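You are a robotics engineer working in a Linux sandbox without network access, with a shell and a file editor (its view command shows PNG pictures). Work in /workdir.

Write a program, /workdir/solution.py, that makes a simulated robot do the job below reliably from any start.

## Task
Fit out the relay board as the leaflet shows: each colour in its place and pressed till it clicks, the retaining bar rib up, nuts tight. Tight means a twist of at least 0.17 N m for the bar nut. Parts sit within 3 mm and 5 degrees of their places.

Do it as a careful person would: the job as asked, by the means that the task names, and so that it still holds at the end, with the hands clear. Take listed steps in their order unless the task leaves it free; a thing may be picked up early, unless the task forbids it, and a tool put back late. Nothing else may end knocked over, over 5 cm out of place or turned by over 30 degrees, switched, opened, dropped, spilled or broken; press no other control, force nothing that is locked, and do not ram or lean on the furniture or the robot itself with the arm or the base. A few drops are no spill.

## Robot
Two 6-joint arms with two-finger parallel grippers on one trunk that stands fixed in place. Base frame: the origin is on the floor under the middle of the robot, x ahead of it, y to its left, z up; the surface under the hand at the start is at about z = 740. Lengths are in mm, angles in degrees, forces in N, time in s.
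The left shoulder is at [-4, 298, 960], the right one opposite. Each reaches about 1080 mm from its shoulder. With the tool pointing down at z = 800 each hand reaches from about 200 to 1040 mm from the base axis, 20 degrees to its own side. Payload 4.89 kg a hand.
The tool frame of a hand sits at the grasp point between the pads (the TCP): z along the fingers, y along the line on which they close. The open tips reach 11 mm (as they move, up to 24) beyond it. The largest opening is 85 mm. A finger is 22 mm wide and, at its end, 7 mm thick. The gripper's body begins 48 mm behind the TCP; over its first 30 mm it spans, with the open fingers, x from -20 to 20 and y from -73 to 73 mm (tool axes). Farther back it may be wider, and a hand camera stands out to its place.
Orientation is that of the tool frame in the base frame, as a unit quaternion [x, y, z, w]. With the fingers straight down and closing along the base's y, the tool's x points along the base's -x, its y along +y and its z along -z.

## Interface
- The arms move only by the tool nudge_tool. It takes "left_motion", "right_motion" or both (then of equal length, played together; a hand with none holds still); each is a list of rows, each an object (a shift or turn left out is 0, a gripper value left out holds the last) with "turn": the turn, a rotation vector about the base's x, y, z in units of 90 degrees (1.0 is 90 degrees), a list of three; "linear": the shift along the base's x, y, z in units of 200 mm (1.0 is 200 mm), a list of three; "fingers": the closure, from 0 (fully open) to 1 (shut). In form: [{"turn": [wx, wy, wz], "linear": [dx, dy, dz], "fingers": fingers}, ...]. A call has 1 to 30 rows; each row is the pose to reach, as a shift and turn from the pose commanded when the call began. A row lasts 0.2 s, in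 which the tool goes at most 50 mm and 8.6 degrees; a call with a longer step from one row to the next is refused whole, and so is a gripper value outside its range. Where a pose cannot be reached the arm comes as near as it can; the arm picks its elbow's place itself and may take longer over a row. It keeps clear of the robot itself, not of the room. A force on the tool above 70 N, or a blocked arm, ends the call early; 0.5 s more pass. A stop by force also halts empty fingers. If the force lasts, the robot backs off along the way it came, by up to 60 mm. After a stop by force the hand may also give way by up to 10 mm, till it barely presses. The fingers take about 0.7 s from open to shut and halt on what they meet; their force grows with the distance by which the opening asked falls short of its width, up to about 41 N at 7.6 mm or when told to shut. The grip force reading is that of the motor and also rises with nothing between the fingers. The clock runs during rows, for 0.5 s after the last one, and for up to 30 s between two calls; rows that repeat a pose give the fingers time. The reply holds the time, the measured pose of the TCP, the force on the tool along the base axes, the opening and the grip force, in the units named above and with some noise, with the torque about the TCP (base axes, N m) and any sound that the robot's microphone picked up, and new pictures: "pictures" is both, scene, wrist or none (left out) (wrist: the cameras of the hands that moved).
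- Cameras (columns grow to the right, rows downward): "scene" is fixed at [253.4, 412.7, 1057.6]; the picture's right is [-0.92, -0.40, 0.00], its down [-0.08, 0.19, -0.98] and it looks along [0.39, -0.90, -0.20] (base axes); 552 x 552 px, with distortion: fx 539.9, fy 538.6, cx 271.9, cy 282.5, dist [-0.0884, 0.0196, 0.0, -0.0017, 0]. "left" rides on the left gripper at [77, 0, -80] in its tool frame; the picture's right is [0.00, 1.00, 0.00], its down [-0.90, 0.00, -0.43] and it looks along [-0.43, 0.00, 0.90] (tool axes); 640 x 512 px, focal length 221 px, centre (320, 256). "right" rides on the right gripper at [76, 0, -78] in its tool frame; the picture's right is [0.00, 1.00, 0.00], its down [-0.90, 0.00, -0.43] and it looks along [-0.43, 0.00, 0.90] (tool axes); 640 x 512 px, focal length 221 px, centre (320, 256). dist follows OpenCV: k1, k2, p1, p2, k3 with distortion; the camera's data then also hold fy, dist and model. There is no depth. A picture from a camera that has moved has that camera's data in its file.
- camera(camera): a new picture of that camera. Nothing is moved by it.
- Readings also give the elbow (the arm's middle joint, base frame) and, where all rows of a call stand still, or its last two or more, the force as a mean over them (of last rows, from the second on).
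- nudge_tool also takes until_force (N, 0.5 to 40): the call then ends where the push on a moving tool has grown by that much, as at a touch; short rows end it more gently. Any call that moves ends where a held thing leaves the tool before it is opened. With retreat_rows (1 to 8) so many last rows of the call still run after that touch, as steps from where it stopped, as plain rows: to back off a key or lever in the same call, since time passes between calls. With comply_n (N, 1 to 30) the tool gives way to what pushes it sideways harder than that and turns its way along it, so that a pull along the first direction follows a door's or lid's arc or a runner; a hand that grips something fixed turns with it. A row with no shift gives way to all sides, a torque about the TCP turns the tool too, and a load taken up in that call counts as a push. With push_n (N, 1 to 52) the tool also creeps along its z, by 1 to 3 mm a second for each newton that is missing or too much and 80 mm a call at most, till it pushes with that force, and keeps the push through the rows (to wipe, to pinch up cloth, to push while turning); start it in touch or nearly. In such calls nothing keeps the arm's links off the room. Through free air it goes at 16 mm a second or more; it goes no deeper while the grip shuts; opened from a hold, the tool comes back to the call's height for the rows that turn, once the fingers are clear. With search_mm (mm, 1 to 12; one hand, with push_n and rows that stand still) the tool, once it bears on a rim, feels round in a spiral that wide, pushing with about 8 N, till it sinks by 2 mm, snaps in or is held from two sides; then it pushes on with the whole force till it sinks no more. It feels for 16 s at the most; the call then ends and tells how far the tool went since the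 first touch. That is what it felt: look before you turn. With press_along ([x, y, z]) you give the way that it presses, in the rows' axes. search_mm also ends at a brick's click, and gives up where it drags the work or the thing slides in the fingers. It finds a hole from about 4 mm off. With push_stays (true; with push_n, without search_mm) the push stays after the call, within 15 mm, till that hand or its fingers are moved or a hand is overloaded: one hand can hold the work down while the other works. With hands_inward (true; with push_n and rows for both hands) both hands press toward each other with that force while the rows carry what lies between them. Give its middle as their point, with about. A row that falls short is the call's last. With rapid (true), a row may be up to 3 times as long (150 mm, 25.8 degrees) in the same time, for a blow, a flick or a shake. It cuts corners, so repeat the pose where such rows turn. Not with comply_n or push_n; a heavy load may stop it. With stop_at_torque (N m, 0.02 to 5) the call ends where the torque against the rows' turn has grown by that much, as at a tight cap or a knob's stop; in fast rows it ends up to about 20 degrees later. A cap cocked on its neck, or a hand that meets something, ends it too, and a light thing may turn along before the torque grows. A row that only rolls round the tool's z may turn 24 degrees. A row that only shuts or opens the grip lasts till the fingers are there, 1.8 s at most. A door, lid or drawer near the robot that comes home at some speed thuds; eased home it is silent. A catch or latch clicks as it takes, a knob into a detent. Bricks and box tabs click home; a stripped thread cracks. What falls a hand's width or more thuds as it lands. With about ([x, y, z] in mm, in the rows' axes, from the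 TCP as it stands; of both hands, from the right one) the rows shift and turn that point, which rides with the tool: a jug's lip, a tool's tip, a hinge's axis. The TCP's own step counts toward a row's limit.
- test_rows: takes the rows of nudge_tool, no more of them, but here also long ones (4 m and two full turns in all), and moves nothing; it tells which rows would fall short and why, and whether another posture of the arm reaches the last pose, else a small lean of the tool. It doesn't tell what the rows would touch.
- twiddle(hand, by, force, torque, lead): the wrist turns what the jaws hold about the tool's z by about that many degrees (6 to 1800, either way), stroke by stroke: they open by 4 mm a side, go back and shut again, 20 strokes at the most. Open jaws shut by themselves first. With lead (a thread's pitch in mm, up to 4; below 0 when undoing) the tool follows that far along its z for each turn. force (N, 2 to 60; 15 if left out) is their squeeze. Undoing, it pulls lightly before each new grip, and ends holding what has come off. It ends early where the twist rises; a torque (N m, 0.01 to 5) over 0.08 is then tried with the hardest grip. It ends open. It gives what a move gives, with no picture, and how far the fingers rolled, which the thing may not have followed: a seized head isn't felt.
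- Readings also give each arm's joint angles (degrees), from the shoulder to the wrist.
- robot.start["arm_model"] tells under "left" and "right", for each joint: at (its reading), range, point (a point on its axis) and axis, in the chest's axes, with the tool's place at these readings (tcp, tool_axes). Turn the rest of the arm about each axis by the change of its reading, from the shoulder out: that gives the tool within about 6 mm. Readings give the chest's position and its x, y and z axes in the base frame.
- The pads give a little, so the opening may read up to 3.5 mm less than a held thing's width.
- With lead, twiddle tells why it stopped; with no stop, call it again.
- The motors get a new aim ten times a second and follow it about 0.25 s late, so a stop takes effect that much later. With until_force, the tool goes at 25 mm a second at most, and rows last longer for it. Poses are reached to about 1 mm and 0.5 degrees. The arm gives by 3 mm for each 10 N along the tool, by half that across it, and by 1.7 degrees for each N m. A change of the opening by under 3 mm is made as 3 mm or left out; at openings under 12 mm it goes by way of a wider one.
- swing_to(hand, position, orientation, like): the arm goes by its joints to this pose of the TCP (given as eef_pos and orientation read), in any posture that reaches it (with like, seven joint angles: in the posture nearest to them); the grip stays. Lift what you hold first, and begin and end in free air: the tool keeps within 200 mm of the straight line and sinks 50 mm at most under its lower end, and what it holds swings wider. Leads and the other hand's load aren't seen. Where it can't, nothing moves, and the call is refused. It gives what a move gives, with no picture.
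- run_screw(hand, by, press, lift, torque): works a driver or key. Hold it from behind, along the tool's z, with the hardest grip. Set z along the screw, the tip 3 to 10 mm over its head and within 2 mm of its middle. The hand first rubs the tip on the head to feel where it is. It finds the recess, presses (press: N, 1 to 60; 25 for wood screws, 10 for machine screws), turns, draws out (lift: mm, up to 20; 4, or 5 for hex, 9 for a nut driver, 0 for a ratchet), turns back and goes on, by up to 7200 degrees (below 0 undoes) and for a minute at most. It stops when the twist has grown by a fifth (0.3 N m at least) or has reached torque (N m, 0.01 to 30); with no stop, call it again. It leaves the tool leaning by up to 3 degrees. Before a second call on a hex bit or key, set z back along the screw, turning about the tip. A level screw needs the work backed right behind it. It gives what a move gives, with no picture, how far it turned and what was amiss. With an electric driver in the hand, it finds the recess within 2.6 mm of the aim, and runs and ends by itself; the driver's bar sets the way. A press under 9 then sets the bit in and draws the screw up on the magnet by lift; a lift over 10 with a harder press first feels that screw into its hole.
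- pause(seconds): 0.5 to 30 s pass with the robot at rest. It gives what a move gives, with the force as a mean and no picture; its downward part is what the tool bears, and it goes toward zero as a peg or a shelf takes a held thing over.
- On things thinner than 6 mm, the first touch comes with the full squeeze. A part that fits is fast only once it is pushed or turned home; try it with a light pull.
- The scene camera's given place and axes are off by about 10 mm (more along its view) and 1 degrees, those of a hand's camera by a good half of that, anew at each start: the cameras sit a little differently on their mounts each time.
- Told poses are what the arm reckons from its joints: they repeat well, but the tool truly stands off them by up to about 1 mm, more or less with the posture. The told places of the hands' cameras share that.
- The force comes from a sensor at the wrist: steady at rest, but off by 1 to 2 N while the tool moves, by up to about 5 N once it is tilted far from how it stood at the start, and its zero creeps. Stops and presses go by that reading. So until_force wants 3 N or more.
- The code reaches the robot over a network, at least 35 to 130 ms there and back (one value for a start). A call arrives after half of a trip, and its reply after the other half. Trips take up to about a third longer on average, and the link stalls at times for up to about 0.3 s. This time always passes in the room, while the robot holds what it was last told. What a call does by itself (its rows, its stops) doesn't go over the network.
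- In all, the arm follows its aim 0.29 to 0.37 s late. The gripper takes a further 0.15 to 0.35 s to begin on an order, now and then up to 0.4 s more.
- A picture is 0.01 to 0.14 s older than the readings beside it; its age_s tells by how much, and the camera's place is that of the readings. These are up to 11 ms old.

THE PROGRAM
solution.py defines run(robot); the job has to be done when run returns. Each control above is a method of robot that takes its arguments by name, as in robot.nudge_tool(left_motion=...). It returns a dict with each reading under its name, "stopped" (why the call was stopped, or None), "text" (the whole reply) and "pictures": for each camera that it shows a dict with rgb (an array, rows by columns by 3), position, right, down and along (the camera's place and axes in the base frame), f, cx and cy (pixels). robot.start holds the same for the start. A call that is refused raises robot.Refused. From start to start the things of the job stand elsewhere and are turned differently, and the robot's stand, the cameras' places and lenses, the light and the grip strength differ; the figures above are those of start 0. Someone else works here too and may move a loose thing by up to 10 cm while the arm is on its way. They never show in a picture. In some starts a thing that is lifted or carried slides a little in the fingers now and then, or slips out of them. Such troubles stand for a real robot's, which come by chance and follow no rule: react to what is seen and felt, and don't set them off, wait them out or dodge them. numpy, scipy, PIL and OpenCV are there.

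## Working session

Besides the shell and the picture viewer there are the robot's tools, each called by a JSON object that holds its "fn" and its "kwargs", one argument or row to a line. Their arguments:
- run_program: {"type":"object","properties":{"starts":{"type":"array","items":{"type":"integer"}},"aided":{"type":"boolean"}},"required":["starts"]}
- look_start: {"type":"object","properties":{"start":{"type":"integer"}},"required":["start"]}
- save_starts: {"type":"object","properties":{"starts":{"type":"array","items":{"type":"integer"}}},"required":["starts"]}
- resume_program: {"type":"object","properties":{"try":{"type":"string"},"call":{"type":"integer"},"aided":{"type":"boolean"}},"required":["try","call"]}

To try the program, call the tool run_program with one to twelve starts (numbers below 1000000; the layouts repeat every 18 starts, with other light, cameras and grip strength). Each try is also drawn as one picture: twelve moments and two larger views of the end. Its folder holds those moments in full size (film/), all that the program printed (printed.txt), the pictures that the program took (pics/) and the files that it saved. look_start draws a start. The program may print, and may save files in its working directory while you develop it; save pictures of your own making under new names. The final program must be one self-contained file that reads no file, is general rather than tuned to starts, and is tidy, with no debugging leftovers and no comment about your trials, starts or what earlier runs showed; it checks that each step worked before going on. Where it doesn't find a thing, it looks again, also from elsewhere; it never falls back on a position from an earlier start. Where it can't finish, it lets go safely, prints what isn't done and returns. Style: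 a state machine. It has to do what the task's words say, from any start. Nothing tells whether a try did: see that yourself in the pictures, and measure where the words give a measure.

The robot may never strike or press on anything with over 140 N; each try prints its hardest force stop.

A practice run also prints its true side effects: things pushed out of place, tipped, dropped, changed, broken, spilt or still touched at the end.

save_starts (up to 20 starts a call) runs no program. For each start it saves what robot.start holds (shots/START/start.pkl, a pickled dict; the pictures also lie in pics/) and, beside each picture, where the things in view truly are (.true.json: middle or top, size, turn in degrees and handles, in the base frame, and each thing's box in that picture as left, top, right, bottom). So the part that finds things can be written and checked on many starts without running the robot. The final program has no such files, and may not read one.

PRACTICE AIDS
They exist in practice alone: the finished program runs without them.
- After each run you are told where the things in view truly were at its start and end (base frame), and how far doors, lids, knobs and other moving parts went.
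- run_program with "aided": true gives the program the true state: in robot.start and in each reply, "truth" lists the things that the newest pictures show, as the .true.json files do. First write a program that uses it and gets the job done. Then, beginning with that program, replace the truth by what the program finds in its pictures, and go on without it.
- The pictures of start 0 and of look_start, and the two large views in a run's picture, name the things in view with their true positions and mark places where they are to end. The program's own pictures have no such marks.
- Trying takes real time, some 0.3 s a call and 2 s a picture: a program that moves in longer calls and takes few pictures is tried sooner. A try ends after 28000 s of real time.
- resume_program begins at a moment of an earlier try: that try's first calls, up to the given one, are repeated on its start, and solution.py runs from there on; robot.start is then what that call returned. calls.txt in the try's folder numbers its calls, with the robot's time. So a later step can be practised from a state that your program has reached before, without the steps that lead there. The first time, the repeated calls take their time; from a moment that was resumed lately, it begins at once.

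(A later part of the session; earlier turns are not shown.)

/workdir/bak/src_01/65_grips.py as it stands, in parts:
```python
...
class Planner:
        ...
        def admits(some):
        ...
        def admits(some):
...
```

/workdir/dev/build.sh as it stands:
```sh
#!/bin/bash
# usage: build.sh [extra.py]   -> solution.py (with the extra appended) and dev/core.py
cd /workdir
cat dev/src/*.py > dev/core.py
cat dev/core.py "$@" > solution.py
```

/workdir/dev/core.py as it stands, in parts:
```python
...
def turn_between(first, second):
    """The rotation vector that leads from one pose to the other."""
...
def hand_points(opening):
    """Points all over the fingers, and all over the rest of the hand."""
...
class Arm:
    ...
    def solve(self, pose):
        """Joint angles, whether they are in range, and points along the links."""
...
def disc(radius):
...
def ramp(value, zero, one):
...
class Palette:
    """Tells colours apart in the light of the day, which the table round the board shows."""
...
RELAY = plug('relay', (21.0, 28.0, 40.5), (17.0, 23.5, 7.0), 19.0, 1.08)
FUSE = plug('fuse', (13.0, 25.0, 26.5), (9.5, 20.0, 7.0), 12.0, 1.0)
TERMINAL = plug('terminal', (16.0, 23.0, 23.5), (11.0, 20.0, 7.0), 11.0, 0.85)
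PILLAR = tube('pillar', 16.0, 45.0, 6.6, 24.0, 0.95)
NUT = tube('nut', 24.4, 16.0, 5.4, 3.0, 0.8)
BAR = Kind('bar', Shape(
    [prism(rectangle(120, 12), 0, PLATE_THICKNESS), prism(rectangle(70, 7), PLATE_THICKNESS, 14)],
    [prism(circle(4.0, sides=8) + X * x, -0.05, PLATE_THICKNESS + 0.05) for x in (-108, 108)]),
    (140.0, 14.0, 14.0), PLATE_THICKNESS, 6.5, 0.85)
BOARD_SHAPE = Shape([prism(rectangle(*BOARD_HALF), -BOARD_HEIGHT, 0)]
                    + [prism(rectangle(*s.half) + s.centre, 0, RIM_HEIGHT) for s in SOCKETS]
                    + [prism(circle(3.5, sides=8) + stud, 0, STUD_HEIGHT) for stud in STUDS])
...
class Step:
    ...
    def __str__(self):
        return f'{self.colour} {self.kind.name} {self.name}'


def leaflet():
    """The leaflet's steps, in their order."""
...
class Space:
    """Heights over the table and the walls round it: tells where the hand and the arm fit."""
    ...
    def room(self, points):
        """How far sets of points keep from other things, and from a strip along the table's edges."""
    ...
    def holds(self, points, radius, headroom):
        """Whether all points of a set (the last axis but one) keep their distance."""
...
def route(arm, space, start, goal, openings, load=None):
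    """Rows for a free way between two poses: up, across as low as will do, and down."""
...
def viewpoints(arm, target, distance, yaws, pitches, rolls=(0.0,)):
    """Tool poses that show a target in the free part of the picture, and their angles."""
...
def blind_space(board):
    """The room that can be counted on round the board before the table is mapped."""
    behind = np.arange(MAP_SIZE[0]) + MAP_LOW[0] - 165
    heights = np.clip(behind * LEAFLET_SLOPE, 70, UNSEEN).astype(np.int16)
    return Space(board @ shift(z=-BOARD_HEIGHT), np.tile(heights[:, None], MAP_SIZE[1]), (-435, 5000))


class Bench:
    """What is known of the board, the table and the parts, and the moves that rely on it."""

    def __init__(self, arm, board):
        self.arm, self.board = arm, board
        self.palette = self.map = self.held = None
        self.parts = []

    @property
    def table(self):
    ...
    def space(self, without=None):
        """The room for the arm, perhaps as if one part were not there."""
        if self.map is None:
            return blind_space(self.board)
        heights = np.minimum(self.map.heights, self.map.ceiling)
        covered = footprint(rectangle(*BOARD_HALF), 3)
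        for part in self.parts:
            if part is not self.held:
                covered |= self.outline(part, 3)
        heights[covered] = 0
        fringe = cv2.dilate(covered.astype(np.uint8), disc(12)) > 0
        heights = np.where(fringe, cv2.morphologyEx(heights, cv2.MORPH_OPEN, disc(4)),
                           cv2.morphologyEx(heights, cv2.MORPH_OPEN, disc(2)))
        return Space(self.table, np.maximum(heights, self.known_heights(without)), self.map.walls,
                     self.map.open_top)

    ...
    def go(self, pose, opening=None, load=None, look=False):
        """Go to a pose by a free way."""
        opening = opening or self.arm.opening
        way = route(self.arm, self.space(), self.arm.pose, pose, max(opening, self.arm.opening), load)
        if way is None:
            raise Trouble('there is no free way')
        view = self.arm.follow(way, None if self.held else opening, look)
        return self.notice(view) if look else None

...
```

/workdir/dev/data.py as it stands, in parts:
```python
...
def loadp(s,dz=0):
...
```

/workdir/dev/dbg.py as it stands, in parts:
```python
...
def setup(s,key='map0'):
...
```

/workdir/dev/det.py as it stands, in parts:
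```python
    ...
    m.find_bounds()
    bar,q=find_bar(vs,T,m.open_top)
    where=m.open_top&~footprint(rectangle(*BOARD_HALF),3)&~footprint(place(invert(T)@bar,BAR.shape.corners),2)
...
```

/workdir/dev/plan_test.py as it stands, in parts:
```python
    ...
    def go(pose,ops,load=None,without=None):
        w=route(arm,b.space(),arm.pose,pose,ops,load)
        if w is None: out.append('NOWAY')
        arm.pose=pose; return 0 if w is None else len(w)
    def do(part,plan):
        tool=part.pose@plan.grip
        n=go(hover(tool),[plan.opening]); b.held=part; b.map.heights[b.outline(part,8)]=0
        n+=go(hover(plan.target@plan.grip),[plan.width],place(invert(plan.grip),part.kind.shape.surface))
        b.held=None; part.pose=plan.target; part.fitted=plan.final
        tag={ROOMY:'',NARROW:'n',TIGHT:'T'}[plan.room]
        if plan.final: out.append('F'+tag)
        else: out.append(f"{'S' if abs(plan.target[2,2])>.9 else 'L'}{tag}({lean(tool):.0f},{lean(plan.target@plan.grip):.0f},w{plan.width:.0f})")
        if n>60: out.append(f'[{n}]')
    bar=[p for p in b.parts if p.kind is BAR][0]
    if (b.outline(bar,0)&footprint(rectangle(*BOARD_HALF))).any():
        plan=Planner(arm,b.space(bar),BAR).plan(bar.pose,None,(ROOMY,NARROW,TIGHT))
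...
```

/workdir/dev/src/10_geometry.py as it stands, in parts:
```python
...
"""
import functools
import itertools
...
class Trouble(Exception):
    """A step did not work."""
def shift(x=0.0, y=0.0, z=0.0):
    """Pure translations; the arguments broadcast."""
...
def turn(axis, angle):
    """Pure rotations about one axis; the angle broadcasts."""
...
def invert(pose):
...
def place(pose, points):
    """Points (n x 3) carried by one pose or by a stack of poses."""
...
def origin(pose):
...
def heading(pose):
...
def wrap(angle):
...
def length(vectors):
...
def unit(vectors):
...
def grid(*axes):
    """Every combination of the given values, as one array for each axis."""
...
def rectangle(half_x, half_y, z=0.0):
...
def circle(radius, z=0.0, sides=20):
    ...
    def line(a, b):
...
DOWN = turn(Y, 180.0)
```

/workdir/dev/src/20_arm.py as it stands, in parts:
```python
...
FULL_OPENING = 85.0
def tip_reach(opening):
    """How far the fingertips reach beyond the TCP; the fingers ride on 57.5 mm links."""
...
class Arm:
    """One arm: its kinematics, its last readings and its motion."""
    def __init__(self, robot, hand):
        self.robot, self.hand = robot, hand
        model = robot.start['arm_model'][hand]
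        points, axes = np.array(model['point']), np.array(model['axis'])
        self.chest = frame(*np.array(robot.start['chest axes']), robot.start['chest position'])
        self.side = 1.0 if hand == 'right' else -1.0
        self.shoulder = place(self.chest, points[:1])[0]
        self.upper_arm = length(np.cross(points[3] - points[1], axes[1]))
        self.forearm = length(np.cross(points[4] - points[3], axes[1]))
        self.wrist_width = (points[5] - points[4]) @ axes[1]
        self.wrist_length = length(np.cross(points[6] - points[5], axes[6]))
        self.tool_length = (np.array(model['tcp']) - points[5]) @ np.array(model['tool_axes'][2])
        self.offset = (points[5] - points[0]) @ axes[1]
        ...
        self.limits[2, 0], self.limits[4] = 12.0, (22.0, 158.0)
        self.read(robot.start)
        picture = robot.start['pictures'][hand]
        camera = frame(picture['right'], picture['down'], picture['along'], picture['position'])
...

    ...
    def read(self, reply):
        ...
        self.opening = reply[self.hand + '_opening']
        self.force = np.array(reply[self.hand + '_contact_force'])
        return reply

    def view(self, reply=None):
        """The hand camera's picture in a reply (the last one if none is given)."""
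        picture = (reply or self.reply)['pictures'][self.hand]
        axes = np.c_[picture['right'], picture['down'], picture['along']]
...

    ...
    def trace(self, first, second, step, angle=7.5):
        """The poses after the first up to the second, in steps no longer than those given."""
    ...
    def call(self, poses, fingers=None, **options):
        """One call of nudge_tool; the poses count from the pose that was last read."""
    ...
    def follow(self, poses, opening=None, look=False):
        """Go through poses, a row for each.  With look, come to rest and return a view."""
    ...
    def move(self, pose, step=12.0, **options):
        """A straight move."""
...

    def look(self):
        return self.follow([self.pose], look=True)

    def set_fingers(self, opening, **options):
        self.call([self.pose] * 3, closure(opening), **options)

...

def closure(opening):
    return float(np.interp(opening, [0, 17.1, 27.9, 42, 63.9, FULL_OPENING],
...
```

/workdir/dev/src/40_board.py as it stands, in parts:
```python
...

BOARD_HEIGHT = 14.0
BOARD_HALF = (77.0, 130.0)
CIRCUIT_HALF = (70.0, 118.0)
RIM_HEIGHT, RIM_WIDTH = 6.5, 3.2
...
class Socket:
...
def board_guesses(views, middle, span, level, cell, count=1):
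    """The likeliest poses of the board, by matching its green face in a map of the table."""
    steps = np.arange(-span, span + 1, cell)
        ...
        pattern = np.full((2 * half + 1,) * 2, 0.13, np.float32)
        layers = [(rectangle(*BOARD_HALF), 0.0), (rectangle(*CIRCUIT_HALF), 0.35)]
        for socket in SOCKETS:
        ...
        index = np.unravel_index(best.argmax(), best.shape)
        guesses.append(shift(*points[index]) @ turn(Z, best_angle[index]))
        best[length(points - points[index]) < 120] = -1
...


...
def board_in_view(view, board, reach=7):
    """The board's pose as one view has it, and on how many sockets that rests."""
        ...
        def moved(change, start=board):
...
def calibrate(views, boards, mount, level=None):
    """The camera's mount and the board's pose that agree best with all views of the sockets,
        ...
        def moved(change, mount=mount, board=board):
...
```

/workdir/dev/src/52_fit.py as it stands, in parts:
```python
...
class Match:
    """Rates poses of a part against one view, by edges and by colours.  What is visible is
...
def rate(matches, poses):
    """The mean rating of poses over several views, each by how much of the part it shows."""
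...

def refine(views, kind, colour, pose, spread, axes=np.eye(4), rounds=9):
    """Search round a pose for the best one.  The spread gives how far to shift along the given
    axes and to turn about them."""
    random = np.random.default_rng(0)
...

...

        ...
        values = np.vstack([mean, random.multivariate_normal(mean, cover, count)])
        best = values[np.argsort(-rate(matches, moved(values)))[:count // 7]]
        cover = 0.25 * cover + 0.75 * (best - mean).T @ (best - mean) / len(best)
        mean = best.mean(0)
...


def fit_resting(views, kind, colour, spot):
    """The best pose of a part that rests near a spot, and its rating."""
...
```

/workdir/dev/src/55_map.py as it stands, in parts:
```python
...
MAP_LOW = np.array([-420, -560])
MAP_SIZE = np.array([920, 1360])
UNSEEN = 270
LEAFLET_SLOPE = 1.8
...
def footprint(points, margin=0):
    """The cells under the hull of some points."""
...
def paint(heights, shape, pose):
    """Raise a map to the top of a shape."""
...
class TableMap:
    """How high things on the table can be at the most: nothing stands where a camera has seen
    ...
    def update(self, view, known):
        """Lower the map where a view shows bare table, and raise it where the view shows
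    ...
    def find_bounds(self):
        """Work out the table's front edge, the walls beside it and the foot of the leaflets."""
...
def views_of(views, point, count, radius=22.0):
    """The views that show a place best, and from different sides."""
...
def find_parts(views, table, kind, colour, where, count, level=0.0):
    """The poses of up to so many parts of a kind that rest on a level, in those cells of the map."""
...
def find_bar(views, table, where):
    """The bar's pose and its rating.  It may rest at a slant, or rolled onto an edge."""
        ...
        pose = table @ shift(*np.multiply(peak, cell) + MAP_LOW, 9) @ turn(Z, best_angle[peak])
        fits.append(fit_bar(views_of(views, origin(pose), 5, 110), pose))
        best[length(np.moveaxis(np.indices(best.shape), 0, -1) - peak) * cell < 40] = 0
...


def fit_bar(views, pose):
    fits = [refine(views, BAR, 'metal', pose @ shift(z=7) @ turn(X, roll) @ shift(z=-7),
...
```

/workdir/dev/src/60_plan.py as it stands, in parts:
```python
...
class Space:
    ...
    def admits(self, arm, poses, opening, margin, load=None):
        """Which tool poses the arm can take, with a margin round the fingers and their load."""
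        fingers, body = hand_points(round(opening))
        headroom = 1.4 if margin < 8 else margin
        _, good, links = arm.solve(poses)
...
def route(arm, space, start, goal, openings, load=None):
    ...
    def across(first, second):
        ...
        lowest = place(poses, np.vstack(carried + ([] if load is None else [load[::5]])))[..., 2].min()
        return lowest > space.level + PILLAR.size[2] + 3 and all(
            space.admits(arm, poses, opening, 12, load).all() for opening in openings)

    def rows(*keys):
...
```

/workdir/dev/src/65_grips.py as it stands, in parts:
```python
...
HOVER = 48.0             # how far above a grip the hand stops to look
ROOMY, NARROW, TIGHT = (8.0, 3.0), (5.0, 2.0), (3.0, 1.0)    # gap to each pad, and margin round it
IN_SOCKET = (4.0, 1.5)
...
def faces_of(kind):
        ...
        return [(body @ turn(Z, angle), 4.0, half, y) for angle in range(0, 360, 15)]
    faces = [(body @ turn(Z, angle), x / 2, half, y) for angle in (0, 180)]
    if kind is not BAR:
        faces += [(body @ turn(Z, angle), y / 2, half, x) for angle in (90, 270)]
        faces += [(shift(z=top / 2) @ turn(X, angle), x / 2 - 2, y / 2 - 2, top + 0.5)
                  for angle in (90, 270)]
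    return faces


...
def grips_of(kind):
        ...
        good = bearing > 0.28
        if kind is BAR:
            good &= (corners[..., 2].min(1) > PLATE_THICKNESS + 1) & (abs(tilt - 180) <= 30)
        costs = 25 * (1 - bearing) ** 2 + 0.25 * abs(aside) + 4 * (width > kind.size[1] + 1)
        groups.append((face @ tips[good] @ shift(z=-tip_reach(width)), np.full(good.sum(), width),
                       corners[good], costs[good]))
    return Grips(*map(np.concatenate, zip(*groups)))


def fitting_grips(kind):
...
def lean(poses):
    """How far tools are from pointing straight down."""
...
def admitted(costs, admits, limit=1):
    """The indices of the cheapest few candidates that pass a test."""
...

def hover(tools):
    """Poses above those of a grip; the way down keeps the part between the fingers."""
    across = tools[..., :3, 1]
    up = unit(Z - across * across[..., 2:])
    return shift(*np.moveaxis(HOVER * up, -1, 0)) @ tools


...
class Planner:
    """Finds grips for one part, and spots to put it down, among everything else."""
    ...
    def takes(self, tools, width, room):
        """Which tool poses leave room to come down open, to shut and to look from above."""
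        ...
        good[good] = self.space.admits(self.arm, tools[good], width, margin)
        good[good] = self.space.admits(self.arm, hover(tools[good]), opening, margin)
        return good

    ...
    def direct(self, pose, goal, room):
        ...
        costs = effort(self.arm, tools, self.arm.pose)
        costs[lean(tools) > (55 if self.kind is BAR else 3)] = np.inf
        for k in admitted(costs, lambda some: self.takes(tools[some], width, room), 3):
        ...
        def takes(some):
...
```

```bash
cd /workdir && python3 - <<'E'
def sub(p,old,new,cnt=1):
    s=open(p).read(); assert old in s,(p,old); open(p,'w').write(s.replace(old,new))
p='dev/src/40_board.py'
sub(p,'"""The likeliest poses of the board, by matching its green face in a map of the table."""','"""The likeliest poses of the board, each with how well its green face matches there."""')
sub(p,"guesses.append(shift(*points[index]) @ turn(Z, best_angle[index]))","guesses.append((shift(*points[index]) @ turn(Z, best_angle[index]), best[index]))")
sub(p,"BOARD_HEIGHT = 14.0\n","TABLE_LEVEL = 740.0      # as told; it is measured before anything is taken\nBOARD_HEIGHT = 14.0\n")

p='dev/src/20_arm.py'
s=open(p).read()
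i=s.index("    def set_fingers(");j=s.index("def closure(")
s=s[:i]+'''    def set_fingers(self, opening):
        self.call([self.pose] * 3, closure(opening))

    def feel(self, pose, step, force):
        """Go toward a pose until something is met, and tell whether that happened."""
        poses = self.trace(self.pose, pose, max(step, length(origin(pose) - origin(self.pose)) / 29))
        return bool(self.call(poses, until_force=force)['stopped'])

    def press(self, force, search):
        """Feel for the way in below the tool, and push down."""
        self.call([self.pose] * 5, push_n=force, search_mm=search, press_along=[0, 0, -1])

    def twiddle(self, angle, torque, lead):
        reply = self.robot.twiddle(hand=self.hand, by=angle, force=15, torque=torque, lead=lead)
        return self.read(reply)['stopped']


'''+s[j:]
s=s.replace('''        self.force = np.array(reply[self.hand + '_contact_force'])
''','''        self.sounds += [line for line in reply.get('text', '').splitlines() if line.startswith('heard')]
''').replace("        self.read(robot.start)\n","        self.sounds = []\n        self.read(robot.start)\n")
s=s.replace('''    def look(self):
        return self.follow([self.pose], look=True)

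''','')
s=s.replace('''    def view(self, reply=None):
        """The hand camera's picture in a reply (the last one if none is given)."""
        picture = (reply or self.reply)['pictures'][self.hand]''','''    def view(self):
        """The hand camera's picture in the last reply."""
        picture = self.reply['pictures'][self.hand]''')
open(p,'w').write(s)

p='dev/src/52_fit.py'
sub(p,'''def refine(views, kind, colour, pose, spread, axes=np.eye(4), rounds=9):
    """Search round a pose for the best one.  The spread gives how far to shift along the given
    axes and to turn about them."""''','''def refine(views, kind, colour, pose, spread, axes=np.eye(4), rounds=9, floor=0.0):
    """Search round a pose for the best one that stays above a floor.  The spread gives how far
    to shift along the given axes and to turn about them."""''')
sub(p,'''        best = values[np.argsort(-rate(matches, moved(values)))[:count // 7]]
''','''        poses = moved(values)
        sunk = np.maximum(floor - place(poses, kind.shape.corners)[..., 2].min(-1), 0)
        best = values[np.argsort(0.1 * sunk - rate(matches, poses))[:count // 7]]
''')
p='dev/src/55_map.py'
s=open(p).read()
i=s.index("def fit_bar(")
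s=s[:i]+'''def fit_bar(views, pose, level):
    fits = [refine(views, BAR, 'metal', pose @ shift(z=7) @ turn(X, roll) @ shift(z=-7),
                   (5, 3, 5, 8, 2.5, 1.2), pose, 9, level) for roll in (0, 35, -35)]
    pose = max(fits, key=lambda fit: fit[1])[0]
    return refine(views, BAR, 'metal', pose, (1.5, 1, 1.5, 5, 0.7, 0.4), pose, 12, level)
'''
s=s.replace("fit_bar(views_of(views, origin(pose), 5, 110), pose))","fit_bar(views_of(views, origin(pose), 5, 110), pose, origin(table)[2]))")
open(p,'w').write(s)

p='dev/src/65_grips.py'
sub(p,'''    faces = [(body @ turn(Z, angle), x / 2, half, y) for angle in (0, 180)]
    if kind is not BAR:
        faces += [(body @ turn(Z, angle), y / 2, half, x) for angle in (90, 270)]
        faces += [(shift(z=top / 2) @ turn(X, angle), x / 2 - 2, y / 2 - 2, top + 0.5)
                  for angle in (90, 270)]
    return faces
''','''    if kind is BAR:
        return [(shift(along) @ body @ turn(Z, angle), 11.0, half, y)
                for along in range(-45, 46, 15) for angle in (0, 180)]
    return ([(body @ turn(Z, angle), x / 2, half, y) for angle in (0, 180)]
            + [(body @ turn(Z, angle), y / 2, half, x) for angle in (90, 270)]
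            + [(shift(z=top / 2) @ turn(X, angle), x / 2 - 2, y / 2 - 2, top + 0.5)
               for angle in (90, 270)])
''')
sub(p,"costs = 25 * (1 - bearing) ** 2 + 0.25 * abs(aside) + 4 * (width > kind.size[1] + 1)","costs = (25 * (1 - bearing) ** 2 + 0.25 * abs(aside) + 0.1 * abs(origin(face)[0])\n                 + 4 * (width > kind.size[1] + 1))")
sub(p,"(55 if self.kind is BAR else 3)","(9 if self.kind is BAR else 3)")
sub(p,'''def hover(tools):
    """Poses above those of a grip; the way down keeps the part between the fingers."""
    across = tools[..., :3, 1]
    up = unit(Z - across * across[..., 2:])
    return shift(*np.moveaxis(HOVER * up, -1, 0)) @ tools
''','''def hover(tools, height=HOVER):
    """Poses above those of a grip; the way down keeps the part between the fingers."""
    across = tools[..., :3, 1]
    up = unit(Z - across * across[..., 2:])
    return shift(*np.moveaxis(height * up, -1, 0)) @ tools
''')
E
cat > dev/src/70_bench.py <<'E'


# ------------------------------------------------------------------------------------- bench

@dataclass(eq=False)
class Part:
    kind: Kind
    colour: str
    pose: np.ndarray
    level: float = None      # of the face on which it rests flat, if it does
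    fitted: bool = False
    views: list = field(default_factory=list)     # close views of it as it lies now

    def __str__(self):
        return f'{self.colour} {self.kind.name}'

    @property
    def middle(self):
        return self.kind.middle(self.pose)

    def offset(self, pose):
        """How far the part's corners are from those of a pose."""
        corners = self.kind.shape.corners
        return length(place(pose, corners) - place(self.pose, corners)).max()


def blind_space(board):
    """The room that can be counted on round the board before the table is mapped."""
    behind = np.arange(MAP_SIZE[0]) + MAP_LOW[0] - 165
    heights = np.clip(behind * LEAFLET_SLOPE, 70, UNSEEN).astype(np.int16)
    return Space(board @ shift(z=-BOARD_HEIGHT), np.tile(heights[:, None], MAP_SIZE[1]), (-435, 5000))


class Bench:
    """What is known of the board, the table and the parts, and the moves that rely on it."""

    def __init__(self, arm, board):
        self.arm, self.board = arm, board
        self.palette = self.map = self.held = None
        self.parts = []

    @property
    def table(self):
        return self.board @ shift(z=-BOARD_HEIGHT)

    @property
    def level(self):
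        return origin(self.table)[2]

    @property
    def resting(self):
        return [part for part in self.parts if part is not self.held]

    @property
    def loose(self):
        return [part for part in self.resting if not part.fitted]

    # the map

    def outline(self, part, margin):
        return footprint(place(invert(self.table) @ part.pose, part.kind.shape.corners), margin)

    def around(self, spot, radius):
        return footprint(place(invert(self.table), spot + circle(radius)))

    def known_heights(self, without=None):
        """The heights of the board and of the parts."""
        heights = np.zeros(MAP_SIZE, np.int16)
        paint(heights, BOARD_SHAPE, shift(z=BOARD_HEIGHT))
        for part in self.resting:
            if part is not without:
                paint(heights, part.kind.shape, invert(self.table) @ part.pose)
        return heights

    def other_heights(self):
        """The heights of everything else, less the slivers that known things hide from view."""
        covered = footprint(rectangle(*BOARD_HALF), 3)
        for part in self.resting:
            covered |= self.outline(part, 3)
        heights = np.minimum(self.map.heights, self.map.ceiling) * ~covered
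        fringe = cv2.dilate(covered.astype(np.uint8), disc(12)) > 0
        return np.where(fringe, cv2.morphologyEx(heights, cv2.MORPH_OPEN, disc(4)),
                        cv2.morphologyEx(heights, cv2.MORPH_OPEN, disc(2)))

    def space(self, without=None):
        """The room for the arm, perhaps as if one part were not there."""
        if self.map is None:
            return blind_space(self.board)
        heights = np.maximum(self.other_heights(), self.known_heights(without))
        return Space(self.table, heights, self.map.walls, self.map.open_top)

    def planner(self, part):
        return Planner(self.arm, self.space(part), part.kind)

    def draw_map(self, views):
        self.palette = Palette(views, self.board)
        self.map = TableMap(self.table)
        self.notice(*views)
        self.map.find_bounds()

    def notice(self, *views):
        """Take views into the map."""
        known = self.known_heights()
        for view in views:
            view.palette = self.palette
            if self.map is not None and self.held is None:
                self.map.update(view, known)

    # the parts

    def take_stock(self, views, where):
        """Look through views for the parts that are not accounted for, in those cells of the map."""
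        board = footprint(rectangle(*BOARD_HALF))
        wanted = collections.Counter((step.kind, step.colour) for step in leaflet())
        for kind, colour in sorted(wanted, key=lambda sort: sort[0] is not BAR):
            for level, cells in ((0.0, ~board), (BOARD_HEIGHT, board), (BOARD_HEIGHT + RIM_HEIGHT, board)):
                count = wanted[kind, colour] - sum(
                    (part.kind, part.colour) == (kind, colour) for part in self.parts)
                if count == 0:
                    break
                free = where & self.map.open_top
                for part in self.resting:
                    free &= ~self.outline(part, 3)
                if kind is BAR:
                    pose, rating = find_bar(views, self.table, free)
                    self.parts += [Part(kind, colour, pose)] if rating > kind.rating else []
                    break
                poses = find_parts(views, self.table, kind, colour, free & cells, count, level)
                self.parts += [Part(kind, colour, pose, self.level + level) for pose in poses if all(
                    length(kind.middle(pose) - part.middle) > 12 for part in self.resting)]

    def forget(self, part):
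        """Strike off a part that is not where it was; its place counts as taken till seen bare."""
        if part is self.held:
            self.held = None
        else:
            paint(self.map.heights, part.kind.shape, invert(self.table) @ part.pose)
        self.parts.remove(part)

    def pick_up(self, part):
        near = self.outline(part, 12)
        self.map.heights[near] = self.other_heights()[near]
        self.held = part

    def put_down(self, pose, fitted):
        part, self.held = self.held, None
        part.pose, part.level, part.fitted, part.views = pose, self.level, fitted, []

    # moves

    def go(self, pose, opening=None, load=None, look=True):
        """Go to a pose by a free way, and look from there."""
        openings = {round(self.arm.opening), round(opening or self.arm.opening)}
        way = route(self.arm, self.space(), self.arm.pose, pose, openings, load)
        if way is None:
            raise Trouble('there is no free way')
        view = self.arm.follow(way, opening, look)
        if look:
            self.notice(view)
        return view

    def look_at(self, target, distance, yaw=0.0, pitch=0.0):
        """A view of a place, from about the given side of the board, as a list of one or none."""
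        arm, space = self.arm, self.space()
        poses, yaws, pitches, rolls = viewpoints(
            arm, target, distance, np.arange(-180.0, 180, 15), pitch + np.array([0, 10, 20, 30, 45]),
            (0, 15, -15, 30, -30))
        costs = abs(pitches - pitch) + abs(rolls) + abs(wrap(yaws - yaw - heading(self.board))) / 4
        for k in admitted(costs, lambda some: space.admits(arm, poses[some], FULL_OPENING, 12), 6):
            if route(arm, space, arm.pose, poses[k], {round(arm.opening), FULL_OPENING}) is not None:
                return [self.go(poses[k], FULL_OPENING)]
        return []

    def look_round(self, target, distance):
        """Views of a place from three sides."""
        return [view for yaw, pitch in ((0, 0), (75, 15), (-75, 15))
                for view in self.look_at(target, distance, yaw, pitch)]

    def look_over(self, yaw=0.0):
        """Views of the table all round the board."""
        spots = ((-130, 0), (-130, 250), (10, 270), (140, 250), (150, 0), (140, -250), (10, -270),
                 (-130, -250))
        return [view for x, y in spots for view in self.look_at(
            origin(self.table @ shift(x, y)), 280, yaw, 10 * (x > 100))]
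E
cat > dev/src/80_job.py <<'E'


# --------------------------------------------------------------------------- the state machine

PUSH = {RELAY: 32, FUSE: 32, TERMINAL: 32, PILLAR: 12, BAR: 12, NUT: 8}     # N
NUT_LEAD = 1.0
NUT_TORQUE = 0.33        # N m asked of the wrist, which leaves well over the 0.17 that is due
SETBACKS = 14            # allowed for each step


class Job:
    """Each state is a method that does its share and returns the next state, or None."""

    def __init__(self, robot):
        self.robot = robot
        self.todo = leaflet()
        self.bench = self.arm = self.part = self.plan = None
        self.views = []
        self.setbacks = 0

    def run(self):
        state = self.find_board
        while state:
            try:
                state = state()
            except (Trouble, self.robot.Refused) as trouble:
                print(f'{state.__name__}: {trouble}')
                state = self.after_setback(state)
        for step in self.todo:
            print('not done:', step)

    def after_setback(self, state):
        self.setbacks += 1
        if state == self.withdraw:
            return None
        if self.setbacks > SETBACKS or not (self.bench and self.bench.parts):
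            return self.withdraw
        return self.recover

    @property
    def step(self):
        return self.todo[0]

    @property
    def goal(self):
        return self.bench.board @ self.step.place

    # getting to know the bench

    def find_board(self):
        """Find the board in the hands' pictures; choose the nearer arm and park the other."""
        arms = [Arm(self.robot, hand) for hand in ('right', 'left')]
        views = [arm.view() for arm in arms]
        for attempt in range(7):
            guesses = board_guesses(views, (650, 0), 750, TABLE_LEVEL + BOARD_HEIGHT, 5.0, 3)
            if guesses[0][1] > 0.7:
                break
            spot = origin(guesses[attempt // 2 % 3][0]) * [1, 1, 0] + Z * (TABLE_LEVEL + 340)
            arm = min(arms, key=lambda arm: length(spot - origin(arm.pose)))
            way = spot - origin(arm.pose)
            way[:2] *= min(1, 110 / length(way[:2]))
            views.append(arm.move(shift(*way) @ arm.pose, 30, look=True))
        board = guesses[0][0]
        board = board @ turn(Z, 180 * (board[:3, 0] @ origin(board) < 0))
        self.arm, idle = sorted(arms, key=lambda arm: length(origin(board) - arm.shoulder))
        self.bench = Bench(self.arm, board)
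        for x, y in ((380, 420), (330, 330), (380, 200)):
            parked = shift(x, -y * idle.side, TABLE_LEVEL + 310) @ DOWN
            way = route(idle, self.bench.space(), idle.pose, parked, [FULL_OPENING])
            if way is not None:
                idle.follow(way)
                break
        return self.confirm_board

    def confirm_board(self):
        """Make sure of the board by its sockets."""
        bench = self.bench
        for yaw in (0, 60, -60):
            for view in bench.look_at(origin(bench.board), 260, yaw):
                guess = board_guesses([view], origin(bench.board), 190, origin(bench.board)[2], 2.0)[0][0]
                board, sockets = max((board_in_view(view, guess @ turn(Z, angle)) for angle in (0, 180)),
                                     key=lambda fit: fit[1])
                if sockets >= 5:
                    bench.board, self.views = board, [view]
                    return self.calibrate_camera
        raise Trouble('the board was not found')

    def calibrate_camera(self):
        """Find how the camera sits on the hand, by looking at the sockets from all sides."""
        bench, boards = self.bench, [self.bench.board]
        for yaw, pitch in ((-80, 20), (-140, 0), (0, 22), (0, -20), (80, 20), (130, 0)):
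            for view in bench.look_at(origin(bench.board), 205, yaw, pitch):
                board, sockets = board_in_view(view, bench.board, 14)
                if sockets >= 4:
                    self.views.append(view)
                    boards.append(board)
        if len(boards) < 3:
            raise Trouble('too few views show the sockets')
        self.arm.mount, bench.board = calibrate(self.views, boards, self.arm.mount)
        return self.map_table

    def map_table(self):
        """Look the table over, feel its level, and find the parts."""
        bench, arm = self.bench, self.arm
        self.views += bench.look_over()
        bench.draw_map(self.views)
        level = self.feel_table() + BOARD_HEIGHT
        arm.mount, bench.board = calibrate(self.views, [bench.board] * len(self.views), arm.mount, level)
        bench.draw_map(self.views)
        bench.take_stock(self.views, bench.map.open_top)
        return self.choose

    def feel_table(self):
        """The table's level, by a touch of the shut fingers on a bare spot near the board."""
        bench, arm, space = self.bench, self.arm, self.bench.space()
        x, y, yaw = grid(np.arange(-200.0, 180, 10), np.arange(-300.0, 300, 10), (0, 90, -90))
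        tools = bench.table @ shift(x, y, tip_reach(0) + 2) @ turn(Z, yaw) @ DOWN
        costs = np.hypot(x, y) + abs(yaw) / 3 + 300 * ramp(space.room(origin(tools)[:, None]), 32, 12)
        for k in admitted(costs, lambda some: Planner(arm, space, None).takes(tools[some], 0, ROOMY)):
            bench.go(hover(tools[k]), 1, look=False)
            arm.feel(hover(tools[k], 5), 4, 6)
            met = arm.feel(hover(tools[k], -8), 0.5, 3.5)
            level = origin(arm.pose)[2] - tip_reach(0)
            arm.move(hover(tools[k]))
            if met and abs(level - bench.level) < 4:
                return level
        return bench.level

    # choosing and finding the next part

    def choose(self):
        """Decide which part to take next, and how."""
        if not self.todo:
            return self.withdraw
        bench, step = self.bench, self.step
        parts = [part for part in bench.loose if (part.kind, part.colour) == (step.kind, step.colour)]
        parts.sort(key=lambda part: length(part.middle - origin(self.arm.pose)))
        if not parts:
            self.part = None
            return self.search
        circuit = footprint(rectangle(*CIRCUIT_HALF))
        in_the_way = [part for part in bench.loose
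                      if part not in parts and (bench.outline(part, 0) & circuit).any()]
        choices = [(part, None) for part in in_the_way] + [(part, self.goal) for part in parts]
        for part, goal in choices:
            if (part.kind is not BAR or part.views) and self.adopt(part, goal, ROOMY, NARROW):
                return self.approach
            if not part.views:
                self.part = part
                return self.study
        for part, goal in choices:
            if self.adopt(part, goal, TIGHT):
                return self.approach
        return functools.update_wrapper(functools.partial(self.make_room, parts[0]), self.make_room)

    def adopt(self, part, goal, *rooms):
        self.part, self.plan = part, self.bench.planner(part).plan(part.pose, goal, rooms)
        return self.plan is not None

    def make_room(self, hemmed):
        """Move the nearest neighbour away from a part that the hand cannot get at."""
        bench = self.bench
        near = [part for part in bench.loose
                if part is not hemmed and (bench.outline(part, 0) & bench.around(hemmed.middle, 110)).any()]
        for part in sorted(near, key=lambda part: length(part.middle - hemmed.middle)):
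            planner = bench.planner(part)
            planner.space.open_top = planner.space.open_top & ~bench.around(hemmed.middle, 130)
            self.part, self.plan = part, planner.plan(part.pose, None, (ROOMY, NARROW, TIGHT))
            if self.plan:
                return self.approach
        self.part = hemmed
        raise Trouble(f'there is no way to take the {hemmed}')

    def study(self):
        """Look at the part closely from three sides, and fit it afresh."""
        bench, part = self.bench, self.part
        part.views = bench.look_round(part.middle, 240 if part.kind is BAR else 195)
        if not part.views:
            raise Trouble(f'the {part} cannot be looked at')
        if part.kind is BAR:
            pose, rating = fit_bar(part.views, part.pose, bench.level)
        else:
            pose, rating = fit_resting(part.views, part.kind, part.colour, np.r_[part.middle[:2], part.level])
        if rating < part.kind.rating:
            raise Trouble(f'the {part} is not where it was')
        part.pose = pose
        return self.choose

    def search(self):
        """Look for a part round where it was last known to be, and then all over the table."""
        bench, part = self.bench, self.part
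        if part in bench.parts:
            bench.forget(part)
        count = len(bench.parts)
        if part:
            spot = np.r_[part.middle[:2], bench.level]
            bench.take_stock(bench.look_round(spot, 250), bench.around(spot, 190))
        if len(bench.parts) == count:
            bench.take_stock(bench.look_over((0, 50, -50)[self.setbacks % 3]), bench.map.open_top)
        self.part = None
        if len(bench.parts) == count:
            raise Trouble('a part is missing')
        return self.choose

    # handling a part

    def approach(self):
        """Go above the grip, and make sure by a picture that the part lies as it should."""
        bench, part, plan = self.bench, self.part, self.plan
        view = bench.go(hover(part.pose @ plan.grip), plan.opening)
        if part.kind is BAR:
            pose, _ = refine([view] + part.views, BAR, part.colour, part.pose,
                             (1.5, 1, 1, 2, 0.4, 0.4), part.pose, floor=bench.level)
            rating = rate([Match(view, BAR, part.colour, pose)], pose)
        else:
            turning = 0 if part.kind.round and abs(part.pose[2, 2]) > 0.9 else 4
            pose, rating = refine([view], part.kind, part.colour, part.pose, (2, 2, 0, 0, 0, turning))
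        if rating < part.kind.rating - 0.15:
            raise Trouble(f'the {part} is not where it was')
        moved, part.pose = part.offset(pose), pose
        if moved > 6 or not bench.planner(part).takes((pose @ plan.grip)[None], plan.width,
                                                      (plan.room[0], TIGHT[1]))[0]:
            self.setbacks += 1
            return self.choose if self.setbacks <= SETBACKS else self.withdraw
        return self.take

    def take(self):
        """Come down round the part, shut the fingers and lift."""
        arm, part, plan = self.arm, self.part, self.plan
        tool = part.pose @ plan.grip
        arm.move(hover(tool, HOVER - 8), 6)
        arm.feel(tool, 2.5, 5)
        miss = place(invert(tool), origin(arm.pose)[None])[0]
        if length(miss) > 3.5:
            raise Trouble(f'the fingers met something beside the {part}')
        arm.set_fingers(0)
        if not self.holding:
            opening = arm.opening
            arm.set_fingers(plan.opening)
            raise Trouble(f'the fingers shut to {opening:.0f} mm, not on the {part}')
        plan.grip = plan.grip @ shift(miss[0], 0, miss[2])
        self.bench.pick_up(part)
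        arm.move(hover(tool), 8)
        return self.carry

    @property
    def holding(self):
        return -4 < self.arm.opening - self.plan.width < 2.5

    def carry(self):
        """Bring the part above its target, and see how it sits in the fingers."""
        bench, arm, part, plan = self.bench, self.arm, self.part, self.plan
        height = max(HOVER, self.step.entry + 20) if plan.final else HOVER
        view = bench.go(shift(z=height) @ plan.target @ plan.grip,
                        load=place(invert(plan.grip), part.kind.shape.surface))
        if not self.holding:
            raise Trouble(f'the {part} has left the fingers')
        part.pose = arm.pose @ invert(plan.grip)
        pose, rating = refine([view], part.kind, part.colour, part.pose, (2, 0, 2, 0, 4, 0), arm.pose)
        return self.fit if plan.final else self.set_down

    def set_down(self):
        """Lower the part till it touches the table, and let go."""
        arm, plan = self.arm, self.plan
        tool = plan.target @ plan.grip
        if arm.feel(shift(z=6) @ tool, 4, 6):
            raise Trouble('the spot on the table is not free')
        if not arm.feel(shift(z=-6) @ tool, 0.5, 3):
            raise Trouble('the part did not touch the table')
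        self.let_go(plan.target, ROOMY[0], False)
        return self.choose

    def let_go(self, pose, gap, fitted):
        self.arm.set_fingers(self.plan.width + 2 * gap)
        self.bench.put_down(pose, fitted)
        return self.arm.move(shift(z=HOVER) @ self.arm.pose, 10, look=fitted)

    def fit(self):
        """Feel the part into its socket or over its studs, and press it home."""
        arm, kind, plan, entry = self.arm, self.part.kind, self.plan, self.step.entry
        tool = plan.target @ plan.grip
        arm.sounds.clear()
        for search in (3, 5):
            if not arm.feel(shift(z=entry + 5) @ tool, 4, 6):
                arm.feel(shift(z=entry - 8) @ tool, 0.6, 4)
            if origin(arm.pose)[2] < origin(tool)[2] + entry - 7 and entry > 10:
                arm.feel(shift(z=-2) @ tool, 2, 4)
            arm.press(PUSH[kind], search)
            if not self.holding:
                raise Trouble(f'the {self.part} has left the fingers')
            above = origin(arm.pose)[2] - origin(tool)[2]
            if kind is NUT and above < entry - 3:
                return self.tighten
            if above < 2.5 and (entry > RIM_HEIGHT or any('snap' in sound for sound in arm.sounds)):
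                return self.finish_step
            arm.move(shift(z=entry + 8 - above) @ arm.pose, 5)
        raise Trouble(f'the {self.step} did not go home')

    def tighten(self):
        """Run the nut down its stud until the twist rises."""
        for _ in range(4):
            stop = self.arm.twiddle(1080, NUT_TORQUE, NUT_LEAD)
            if stop and 'torque' in stop:
                return self.finish_step
        raise Trouble('the nut did not come tight')

    def finish_step(self):
        """Let go, and check by a picture that the part stays in its place."""
        view = self.let_go(self.plan.target, IN_SOCKET[0] + 2 * (self.part.kind is NUT), True)
        self.bench.notice(view)
        print('done:', self.todo.pop(0))
        self.setbacks = 0
        return self.choose

    # setbacks

    def recover(self):
        """Back off after a setback, and go on from how things are then."""
        bench, arm = self.bench, self.arm
        arm.read(self.robot.pause(seconds=1))
        if bench.held and not self.holding:
            self.part.pose = arm.pose @ invert(self.plan.grip)
            bench.forget(self.part)
        rise = max(bench.level + 110 - origin(arm.pose)[2], 0)
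        if rise > 1:
            arm.move(hover(arm.pose, rise), 8)
        return self.put_aside if bench.held else self.search

    def put_aside(self):
        """Find a spot on the table for a part that cannot go where it was meant to."""
        bench, part, plan = self.bench, self.part, self.plan
        if not plan.final:
            taken = footprint(place(invert(bench.table) @ plan.target, part.kind.shape.corners), 15)
            bench.map.heights[taken] = PILLAR.size[2]
        upright = abs(plan.target[2, 2]) > 0.9
        target = bench.planner(part).spot(upright, plan.grip, plan.width, self.arm.pose)
        if target is None:
            raise Trouble(f'there is no spot for the {part}')
        plan.target, plan.final = target, False
        return self.carry

    def withdraw(self):
        """Let go of anything that is still held, on whatever is below it, and take the hand away."""
        bench, arm = self.bench, self.arm
        if bench is None:
            return None
        if bench.held:
            arm.feel(shift(z=bench.level - origin(arm.pose)[2]) @ arm.pose, 4, 4)
            self.let_go(arm.pose @ invert(self.plan.grip), NARROW[0], False)
        bench.look_at(origin(bench.board), 330)
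        return None


def run(robot):
    Job(robot).run()
E
sed -i 's/^import functools$/import collections\nimport functools/; /^import itertools$/d' dev/src/10_geometry.py
dev/build.sh; sed -i "s/return pose, rating//; s/bar,q=find_bar/bar,q=find_bar/" dev/det.py
python3 - <<'E'
p='/workdir/dev/plan_test.py'; s=open(p).read()
s=s.replace("b.held=part; b.map.heights[b.outline(part,8)]=0","b.pick_up(part)").replace("hover(plan.target@plan.grip),[plan.width]","shift(z=max(48,step.entry+20) if plan.final else 48)@plan.target@plan.grip,[plan.width]").replace("rectangle(*BOARD_HALF)","rectangle(*CIRCUIT_HALF)")
s=s.replace("    bar=[p for p in b.parts if p.kind is BAR][0]\n","    bar=[p for p in b.parts if p.kind is BAR][0]; d=loadp(s); bar.pose=fit_bar(views_of(d['views'],bar.middle,4,110),bar.pose,b.level)[0]\n")
open(p,'w').write(s)
E
(dev/py dev/plan_test.py 1 6 15 > /tmp/a.txt 2>&1 &  dev/py dev/plan_test.py 9 17 7 > /tmp/b.txt 2>&1; wait); cat /tmp/a.txt /tmp/b.txt | sed 's/ F |/|/g; s/,w[0-9]*//g'
```

```text
1 bar aside: S(6,0) |r S(20,70)|r L(0,0) S(40,50)|r S(20,70)|r S(30,60)|f L(0,0) S(20,70)|f S(20,70)|f S(20,70)|t S(20,70)|t L(0,0) S(20,70)|t S(20,70)|t L(0,0) S(20,70)|p|p NOWAY|b|n|n S(20,20) F 44
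6 |r L(0,0) S(40,50)|r S(30,60)|r S(30,60)|r S(40,50)|f S(20,70)|f S(20,70)|f S(20,70)|t L(0,0) S(20,70)|t S(20,70)|t S(20,70)|t S(20,70)|p|p|b NOWAY NOWAY Sn(47,0)|n|n F 31
15 bar aside: S(1,0) |r S(40,50)|r S(40,50)|r S(20,70)|r S(20,70)|f S(20,70)|f S(50,40)|f S(50,40)|t L(0,0) S(20,70)|t S(20,70)|t S(50,40)|t S(20,70)|p|p|b|n|n S(0,0) F 40
9 |r L(0,0) S(40,50)|r S(20,70)|r S(30,60)|r S(40,50)|f S(20,70)|f L(10,10) S(20,70)|f S(20,70)|t S(20,70)|t S(20,70)|t S(20,70)|t L(10,10) S(20,70)|p|p|b S(40,10)|n|n F 44
17 |r L(0,0) S(40,50)|r L(0,0) S(30,60)|r S(40,50)|r S(40,50)|f Sn(20,70)|f S(20,70)|f S(30,60)|t S(20,70)|t S(20,70)|t L(30,30) S(20,70)|t LT(0,0) S(30,60)|p|p|b S(2,0)|n|n F 42
7 |r S(40,50)|r S(30,60)|r S(30,60)|r S(30,60)|f S(20,70)|f S(20,70)|f S(20,70)|t L(0,0) S(20,70)|t L(0,0) S(20,70)|t S(20,70)|t L(0,0) S(20,70)|p|p|b|n|n S(20,20) F 34
```

```bash
cd /workdir && python3 - <<'E'
p='/workdir/dev/plan_test.py'; s=open(p).read()
s=s.replace("if w is None: out.append('NOWAY')","if w is None: out.append('NOWAY'); pickle.dump((arm.pose,pose,ops,load,b.space().heights),open(f'/tmp/noway{s}_{len(out)}.pkl','wb'))")
open(p,'w').write(s)
E
rm -f /tmp/noway*; (dev/py dev/plan_test.py 1 > /tmp/a.txt 2>&1 &  dev/py dev/plan_test.py 6 > /tmp/b.txt 2>&1; wait)
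cat > dev/dbg2.py <<'E'
from dbg import *
for f in sorted(glob.glob('/tmp/noway*')):
    s=int(f[10:].split('_')[0]); a,g,ops,ld,H=pickle.load(open(f,'rb')); arm,b,_=setup(s)
    sp=Space(b.table,H,b.map.walls,b.map.open_top)
    print(f,origin(a),origin(g),arm.solve(a)[:2],arm.solve(g)[:2],b.map.walls)
    for h in (75,95,120,160,210):
        A=shift(z=max(740+h-a[2,3],0))@a;G=shift(z=max(740+h-g[2,3],0))@g
        P=arm.trace(A,G,12,5)
        print(h,''.join('01'[int(v)] for v in arm.solve(P)[1]),''.join('01'[int(v)] for v in sp.holds(arm.solve(P)[2],46,46)),''.join('01'[int(v)] for v in sp.admits(arm,P,ops[0],12,ld)))
E
dev/py dev/dbg2.py
```

```text
/tmp/noway1_43.pkl [ 671.97 -252.96  884.94] [ 497.81 -712.85  836.99] (array([  3.07,  26.7 ,  96.18, 122.89,  90.  , -11.88]), np.True_) (array([-48.5 ,  18.98, 117.23, 136.22,  90.  , -18.5 ]), np.True_) (np.float64(-434.0), 5000.0)
75 111111111111111111111111111111111111111111 111111111111111111111111111111111111111111 111111111111111111111111111111111111111110
95 111111111111111111111111111111111111111111 111111111111111111111111111111111111111111 111111111111111111111111111111111111111110
120 111111111111111111111111111111111111111111 111111111111111111111111111111111111111111 111111111111111111111111111111111111111110
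160 11111111111111111111111111111111111111111 11111111111111111111111111111111111111111 11111111111111111111111111111111111111110
210 11111111111111111111111111111111111111111 11111111111111111111111111111111111111111 11111111111111111111111111111111111111110
/tmp/noway6_41.pkl [ 721.96 -418.81  884.42] [ 459.08 -344.07  805.35] (array([-11.57,  29.92,  91.1 , 121.02,  90.  , -11.59]), np.True_) (array([-13.9 ,  49.3 , 160.66, 256.45,  81.53, -97.96]), np.True_) (np.float64(-434.0), 5000.0)
75 111111111111111111111110 111111111111111111111111 111111111111111111111110
95 111111111111111111111110 111111111111111111111111 111111111111111111111110
120 11111111111111111111110 11111111111111111111111 11111111111111111111110
160 11111111111111111111110 11111111111111111111111 11111111111111111111110
210 11111111111111111111111 11111111111111111111111 11111111111111111111111
/tmp/noway6_42.pkl [ 459.08 -344.07  805.35] [ 557.28 -511.89  823.  ] (array([-13.9 ,  49.3 , 160.66, 256.45,  81.53, -97.96]), np.True_) (array([ -25.84,   18.28,  121.34,  139.62,   90.  , -145.85]), np.True_) (np.float64(-434.0), 5000.0)
75 11111111111111111 11111111111111111 11111111111111111
95 01111111111111111 11111111111111111 01111111111111111
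120 01111111111111111 11111111111111111 01111111111111111
160 11111111111111111 11111111111111111 11111111111111111
210 11111111111111111 11111111111111111 11111111111111111
```

```bash
cd /workdir && python3 - <<'E'
def sub(p,old,new,cnt=1):
    s=open(p).read(); assert old in s,(p,old); open(p,'w').write(s.replace(old,new))
p='dev/src/60_plan.py'
sub(p,'''        return lowest > space.level + PILLAR.size[2] + 3 and all(
            space.admits(arm, poses, opening, 12, load).all() for opening in openings)
''','''        ends = np.minimum(*[length((origin(poses) - origin(end))[:, :2]) for end in (start, goal)]) < 30
        return lowest > space.level + PILLAR.size[2] + 3 and all(
            space.admits(arm, some, opening, margin, load).all()
            for opening in openings for some, margin in ((poses[ends], 1), (poses[~ends], 12)))
''')
sub(p,'''        fingers, body = hand_points(round(opening))
''','''        if len(poses) == 0:
            return np.zeros(0, bool)
        fingers, body = hand_points(round(opening))
''')
p='dev/src/65_grips.py'
sub(p,'''        good[good] = self.space.admits(self.arm, hover(tools[good]), opening, margin)
''','''        for rise in (0, 35):
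            good[good] = self.space.admits(self.arm, shift(z=rise) @ hover(tools[good]), opening, margin)
''')
E
dev/build.sh; (dev/py dev/plan_test.py 1 > /tmp/a.txt 2>&1 &  dev/py dev/plan_test.py 6 > /tmp/b.txt 2>&1; wait);cat /tmp/a.txt /tmp/b.txt | sed 's/ F |/|/g; s/,w[0-9]*//g'
cat > dev/log.py <<'E'


# ---- development logging
import pickle, time, traceback
np.set_printoptions(precision=1, suppress=True, linewidth=200)
LOG = open('log.txt', 'w')
SHOTS = []
CLOCK = [0.0]
def log(*a):
    print(f'{CLOCK[0]:7.1f}', *a, file=LOG, flush=True)
_read = Arm.read
def read(self, reply):
    r = _read(self, reply)
    CLOCK[0] = reply.get('clock', 0)
    extra = [l[:200] for l in reply.get('text', '').split('\n') if l and not l.startswith(('left', 'right', 'chest', 'clock', 'pictures', 'truth'))]
    Arm.calls = getattr(Arm, 'calls', 0) + 1
    if extra and reply is not self.robot.start: log('      .', origin(self.pose), 'op', self.opening, 'F', reply[self.hand + '_contact_force'], extra)
    return r
Arm.read = read
_view = Arm.view
def view(self):
    v = _view(self)
    ok, jpg = cv2.imencode('.png', np.asarray(self.reply['pictures'][self.hand]['rgb'])[..., ::-1])
    pic = {k: w for k, w in self.reply['pictures'][self.hand].items() if k != 'rgb'}
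    v.number = len(SHOTS); SHOTS.append(0)
    job = JOB[0]
    with open('views.pkl', 'ab') as f:
        pickle.dump(dict(n=v.number, png=jpg, picture=pic, tool=v.tool, opening=v.opening, mount=self.mount, state=STATE[0], clock=CLOCK[0], truth=self.reply.get('truth'),
            part=None if job.part is None else (job.part.kind.name, job.part.colour, job.part.pose), plan=None if job.plan is None else dict(vars(job.plan)),
            board=job.bench and job.bench.board, white=job.bench and job.bench.palette and job.bench.palette.white), f)
    return v
Arm.view = view
_refine = refine
def refine(views, kind, colour, pose, spread, axes=np.eye(4), *a, **k):
    p, r = _refine(views, kind, colour, pose, spread, axes, *a, **k)
    if STATE[0] in ('approach', 'carry', 'finish_step', 'check'):
        log(f'   refine v{views[0].number} {r:.2f} shift', (kind.middle(p) - kind.middle(pose)) @ axes[:3, :3], 'turn', turn_between(pose, p) @ axes[:3, :3], 'at', kind.middle(p))
    return p, r
STATE, JOB = [''], [None]
def wrap_state(name):
    fn = getattr(Job, name)
    @functools.wraps(fn)
    def state(self, *a):
        JOB[0] = self; STATE[0] = name; t0 = time.process_time()
        try:
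            nxt = fn(self, *a)
        except Exception as e:
            log(name, 'RAISED', repr(e)[:200], 'call', getattr(Arm, 'calls', 0))
            if not isinstance(e, (Trouble, self.robot.Refused)): log(traceback.format_exc())
            raise
        info = ''
        if name in ('choose', 'make_room', 'put_aside') and self.plan and self.part and nxt in (self.approach, self.carry):
            p = self.plan
            info = f'{self.part} at {self.part.middle} up {self.part.pose[2,2]:.1f} w{p.width} {p.room} lean {lean(self.part.pose @ p.grip):.0f}>{lean(p.target @ p.grip):.0f} to {origin(p.target)} up {p.target[2,2]:.0f} final {p.final}'
        elif name in ('map_table', 'search'):
            info = f'board {origin(self.bench.board)} {heading(self.bench.board):.2f} mount {origin(self.arm.mount)} parts {len(self.bench.parts)}'
        elif self.arm: info = f'{origin(self.arm.pose)} op {self.arm.opening}'
        if name == 'fit': info += f' off {origin(self.arm.pose) - origin(self.plan.target @ self.plan.grip)}'
        log(name, info, f'[{time.process_time() - t0:.1f}s #{getattr(Arm, "calls", 0)}]')
        return nxt
    setattr(Job, name, state)
for _n, _f in list(vars(Job).items()):
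    if callable(_f) and _f.__doc__ and _n not in ('feel_table', 'run', 'let_go', 'adopt', 'seen', 'in_hand'): wrap_state(_n)
_print = print
def print(*a, **k):
    if 'file' in k: return _print(*a, **k)
    log('PRINT', *a)
    if not str(a[0]).startswith('done'): _print(f'{CLOCK[0]:.0f}', str(' '.join(map(str, a)))[:90])
E
dev/build.sh dev/log.py
```

```text
1 bar aside: S(6,0) |r S(20,70)|r L(0,0) S(40,50)|r S(20,70)|r S(30,60)|f L(0,0) S(20,70)|f S(20,70)|f S(20,70)|t S(20,70)|t L(0,0) S(20,70)|t S(20,70)|t L(0,0) S(20,70)|p|p|b|n|n S(20,20) F 32
6 |r L(0,0) S(40,50)|r S(30,60)|r S(30,60)|r S(40,50)|f S(20,70)|f S(20,70)|f S(20,70)|t L(0,0) S(20,70)|t S(20,70)|t S(20,70)|t S(20,70)|p|p|b ST(48,10)|n|n F 29
```

```bash
cd /workdir && python3 - <<'E'
def sub(p,old,new,cnt=1):
    s=open(p).read(); assert old in s,(p,old); open(p,'w').write(s.replace(old,new))
p='dev/src/80_job.py'
sub(p,"        return functools.update_wrapper(functools.partial(self.make_room, parts[0]), self.make_room)\n","        self.part = parts[0]\n        return self.make_room\n")
sub(p,'''    def make_room(self, hemmed):
        """Move the nearest neighbour away from a part that the hand cannot get at."""
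        bench = self.bench
''','''    def make_room(self):
        """Move the nearest neighbour away from a part that the hand cannot get at."""
        bench, hemmed = self.bench, self.part
''')
E
dev/build.sh dev/log.py; python3 -m pyflakes solution.py 2>&1 | head
```

```text
python3.13: No module named pyflakes
```

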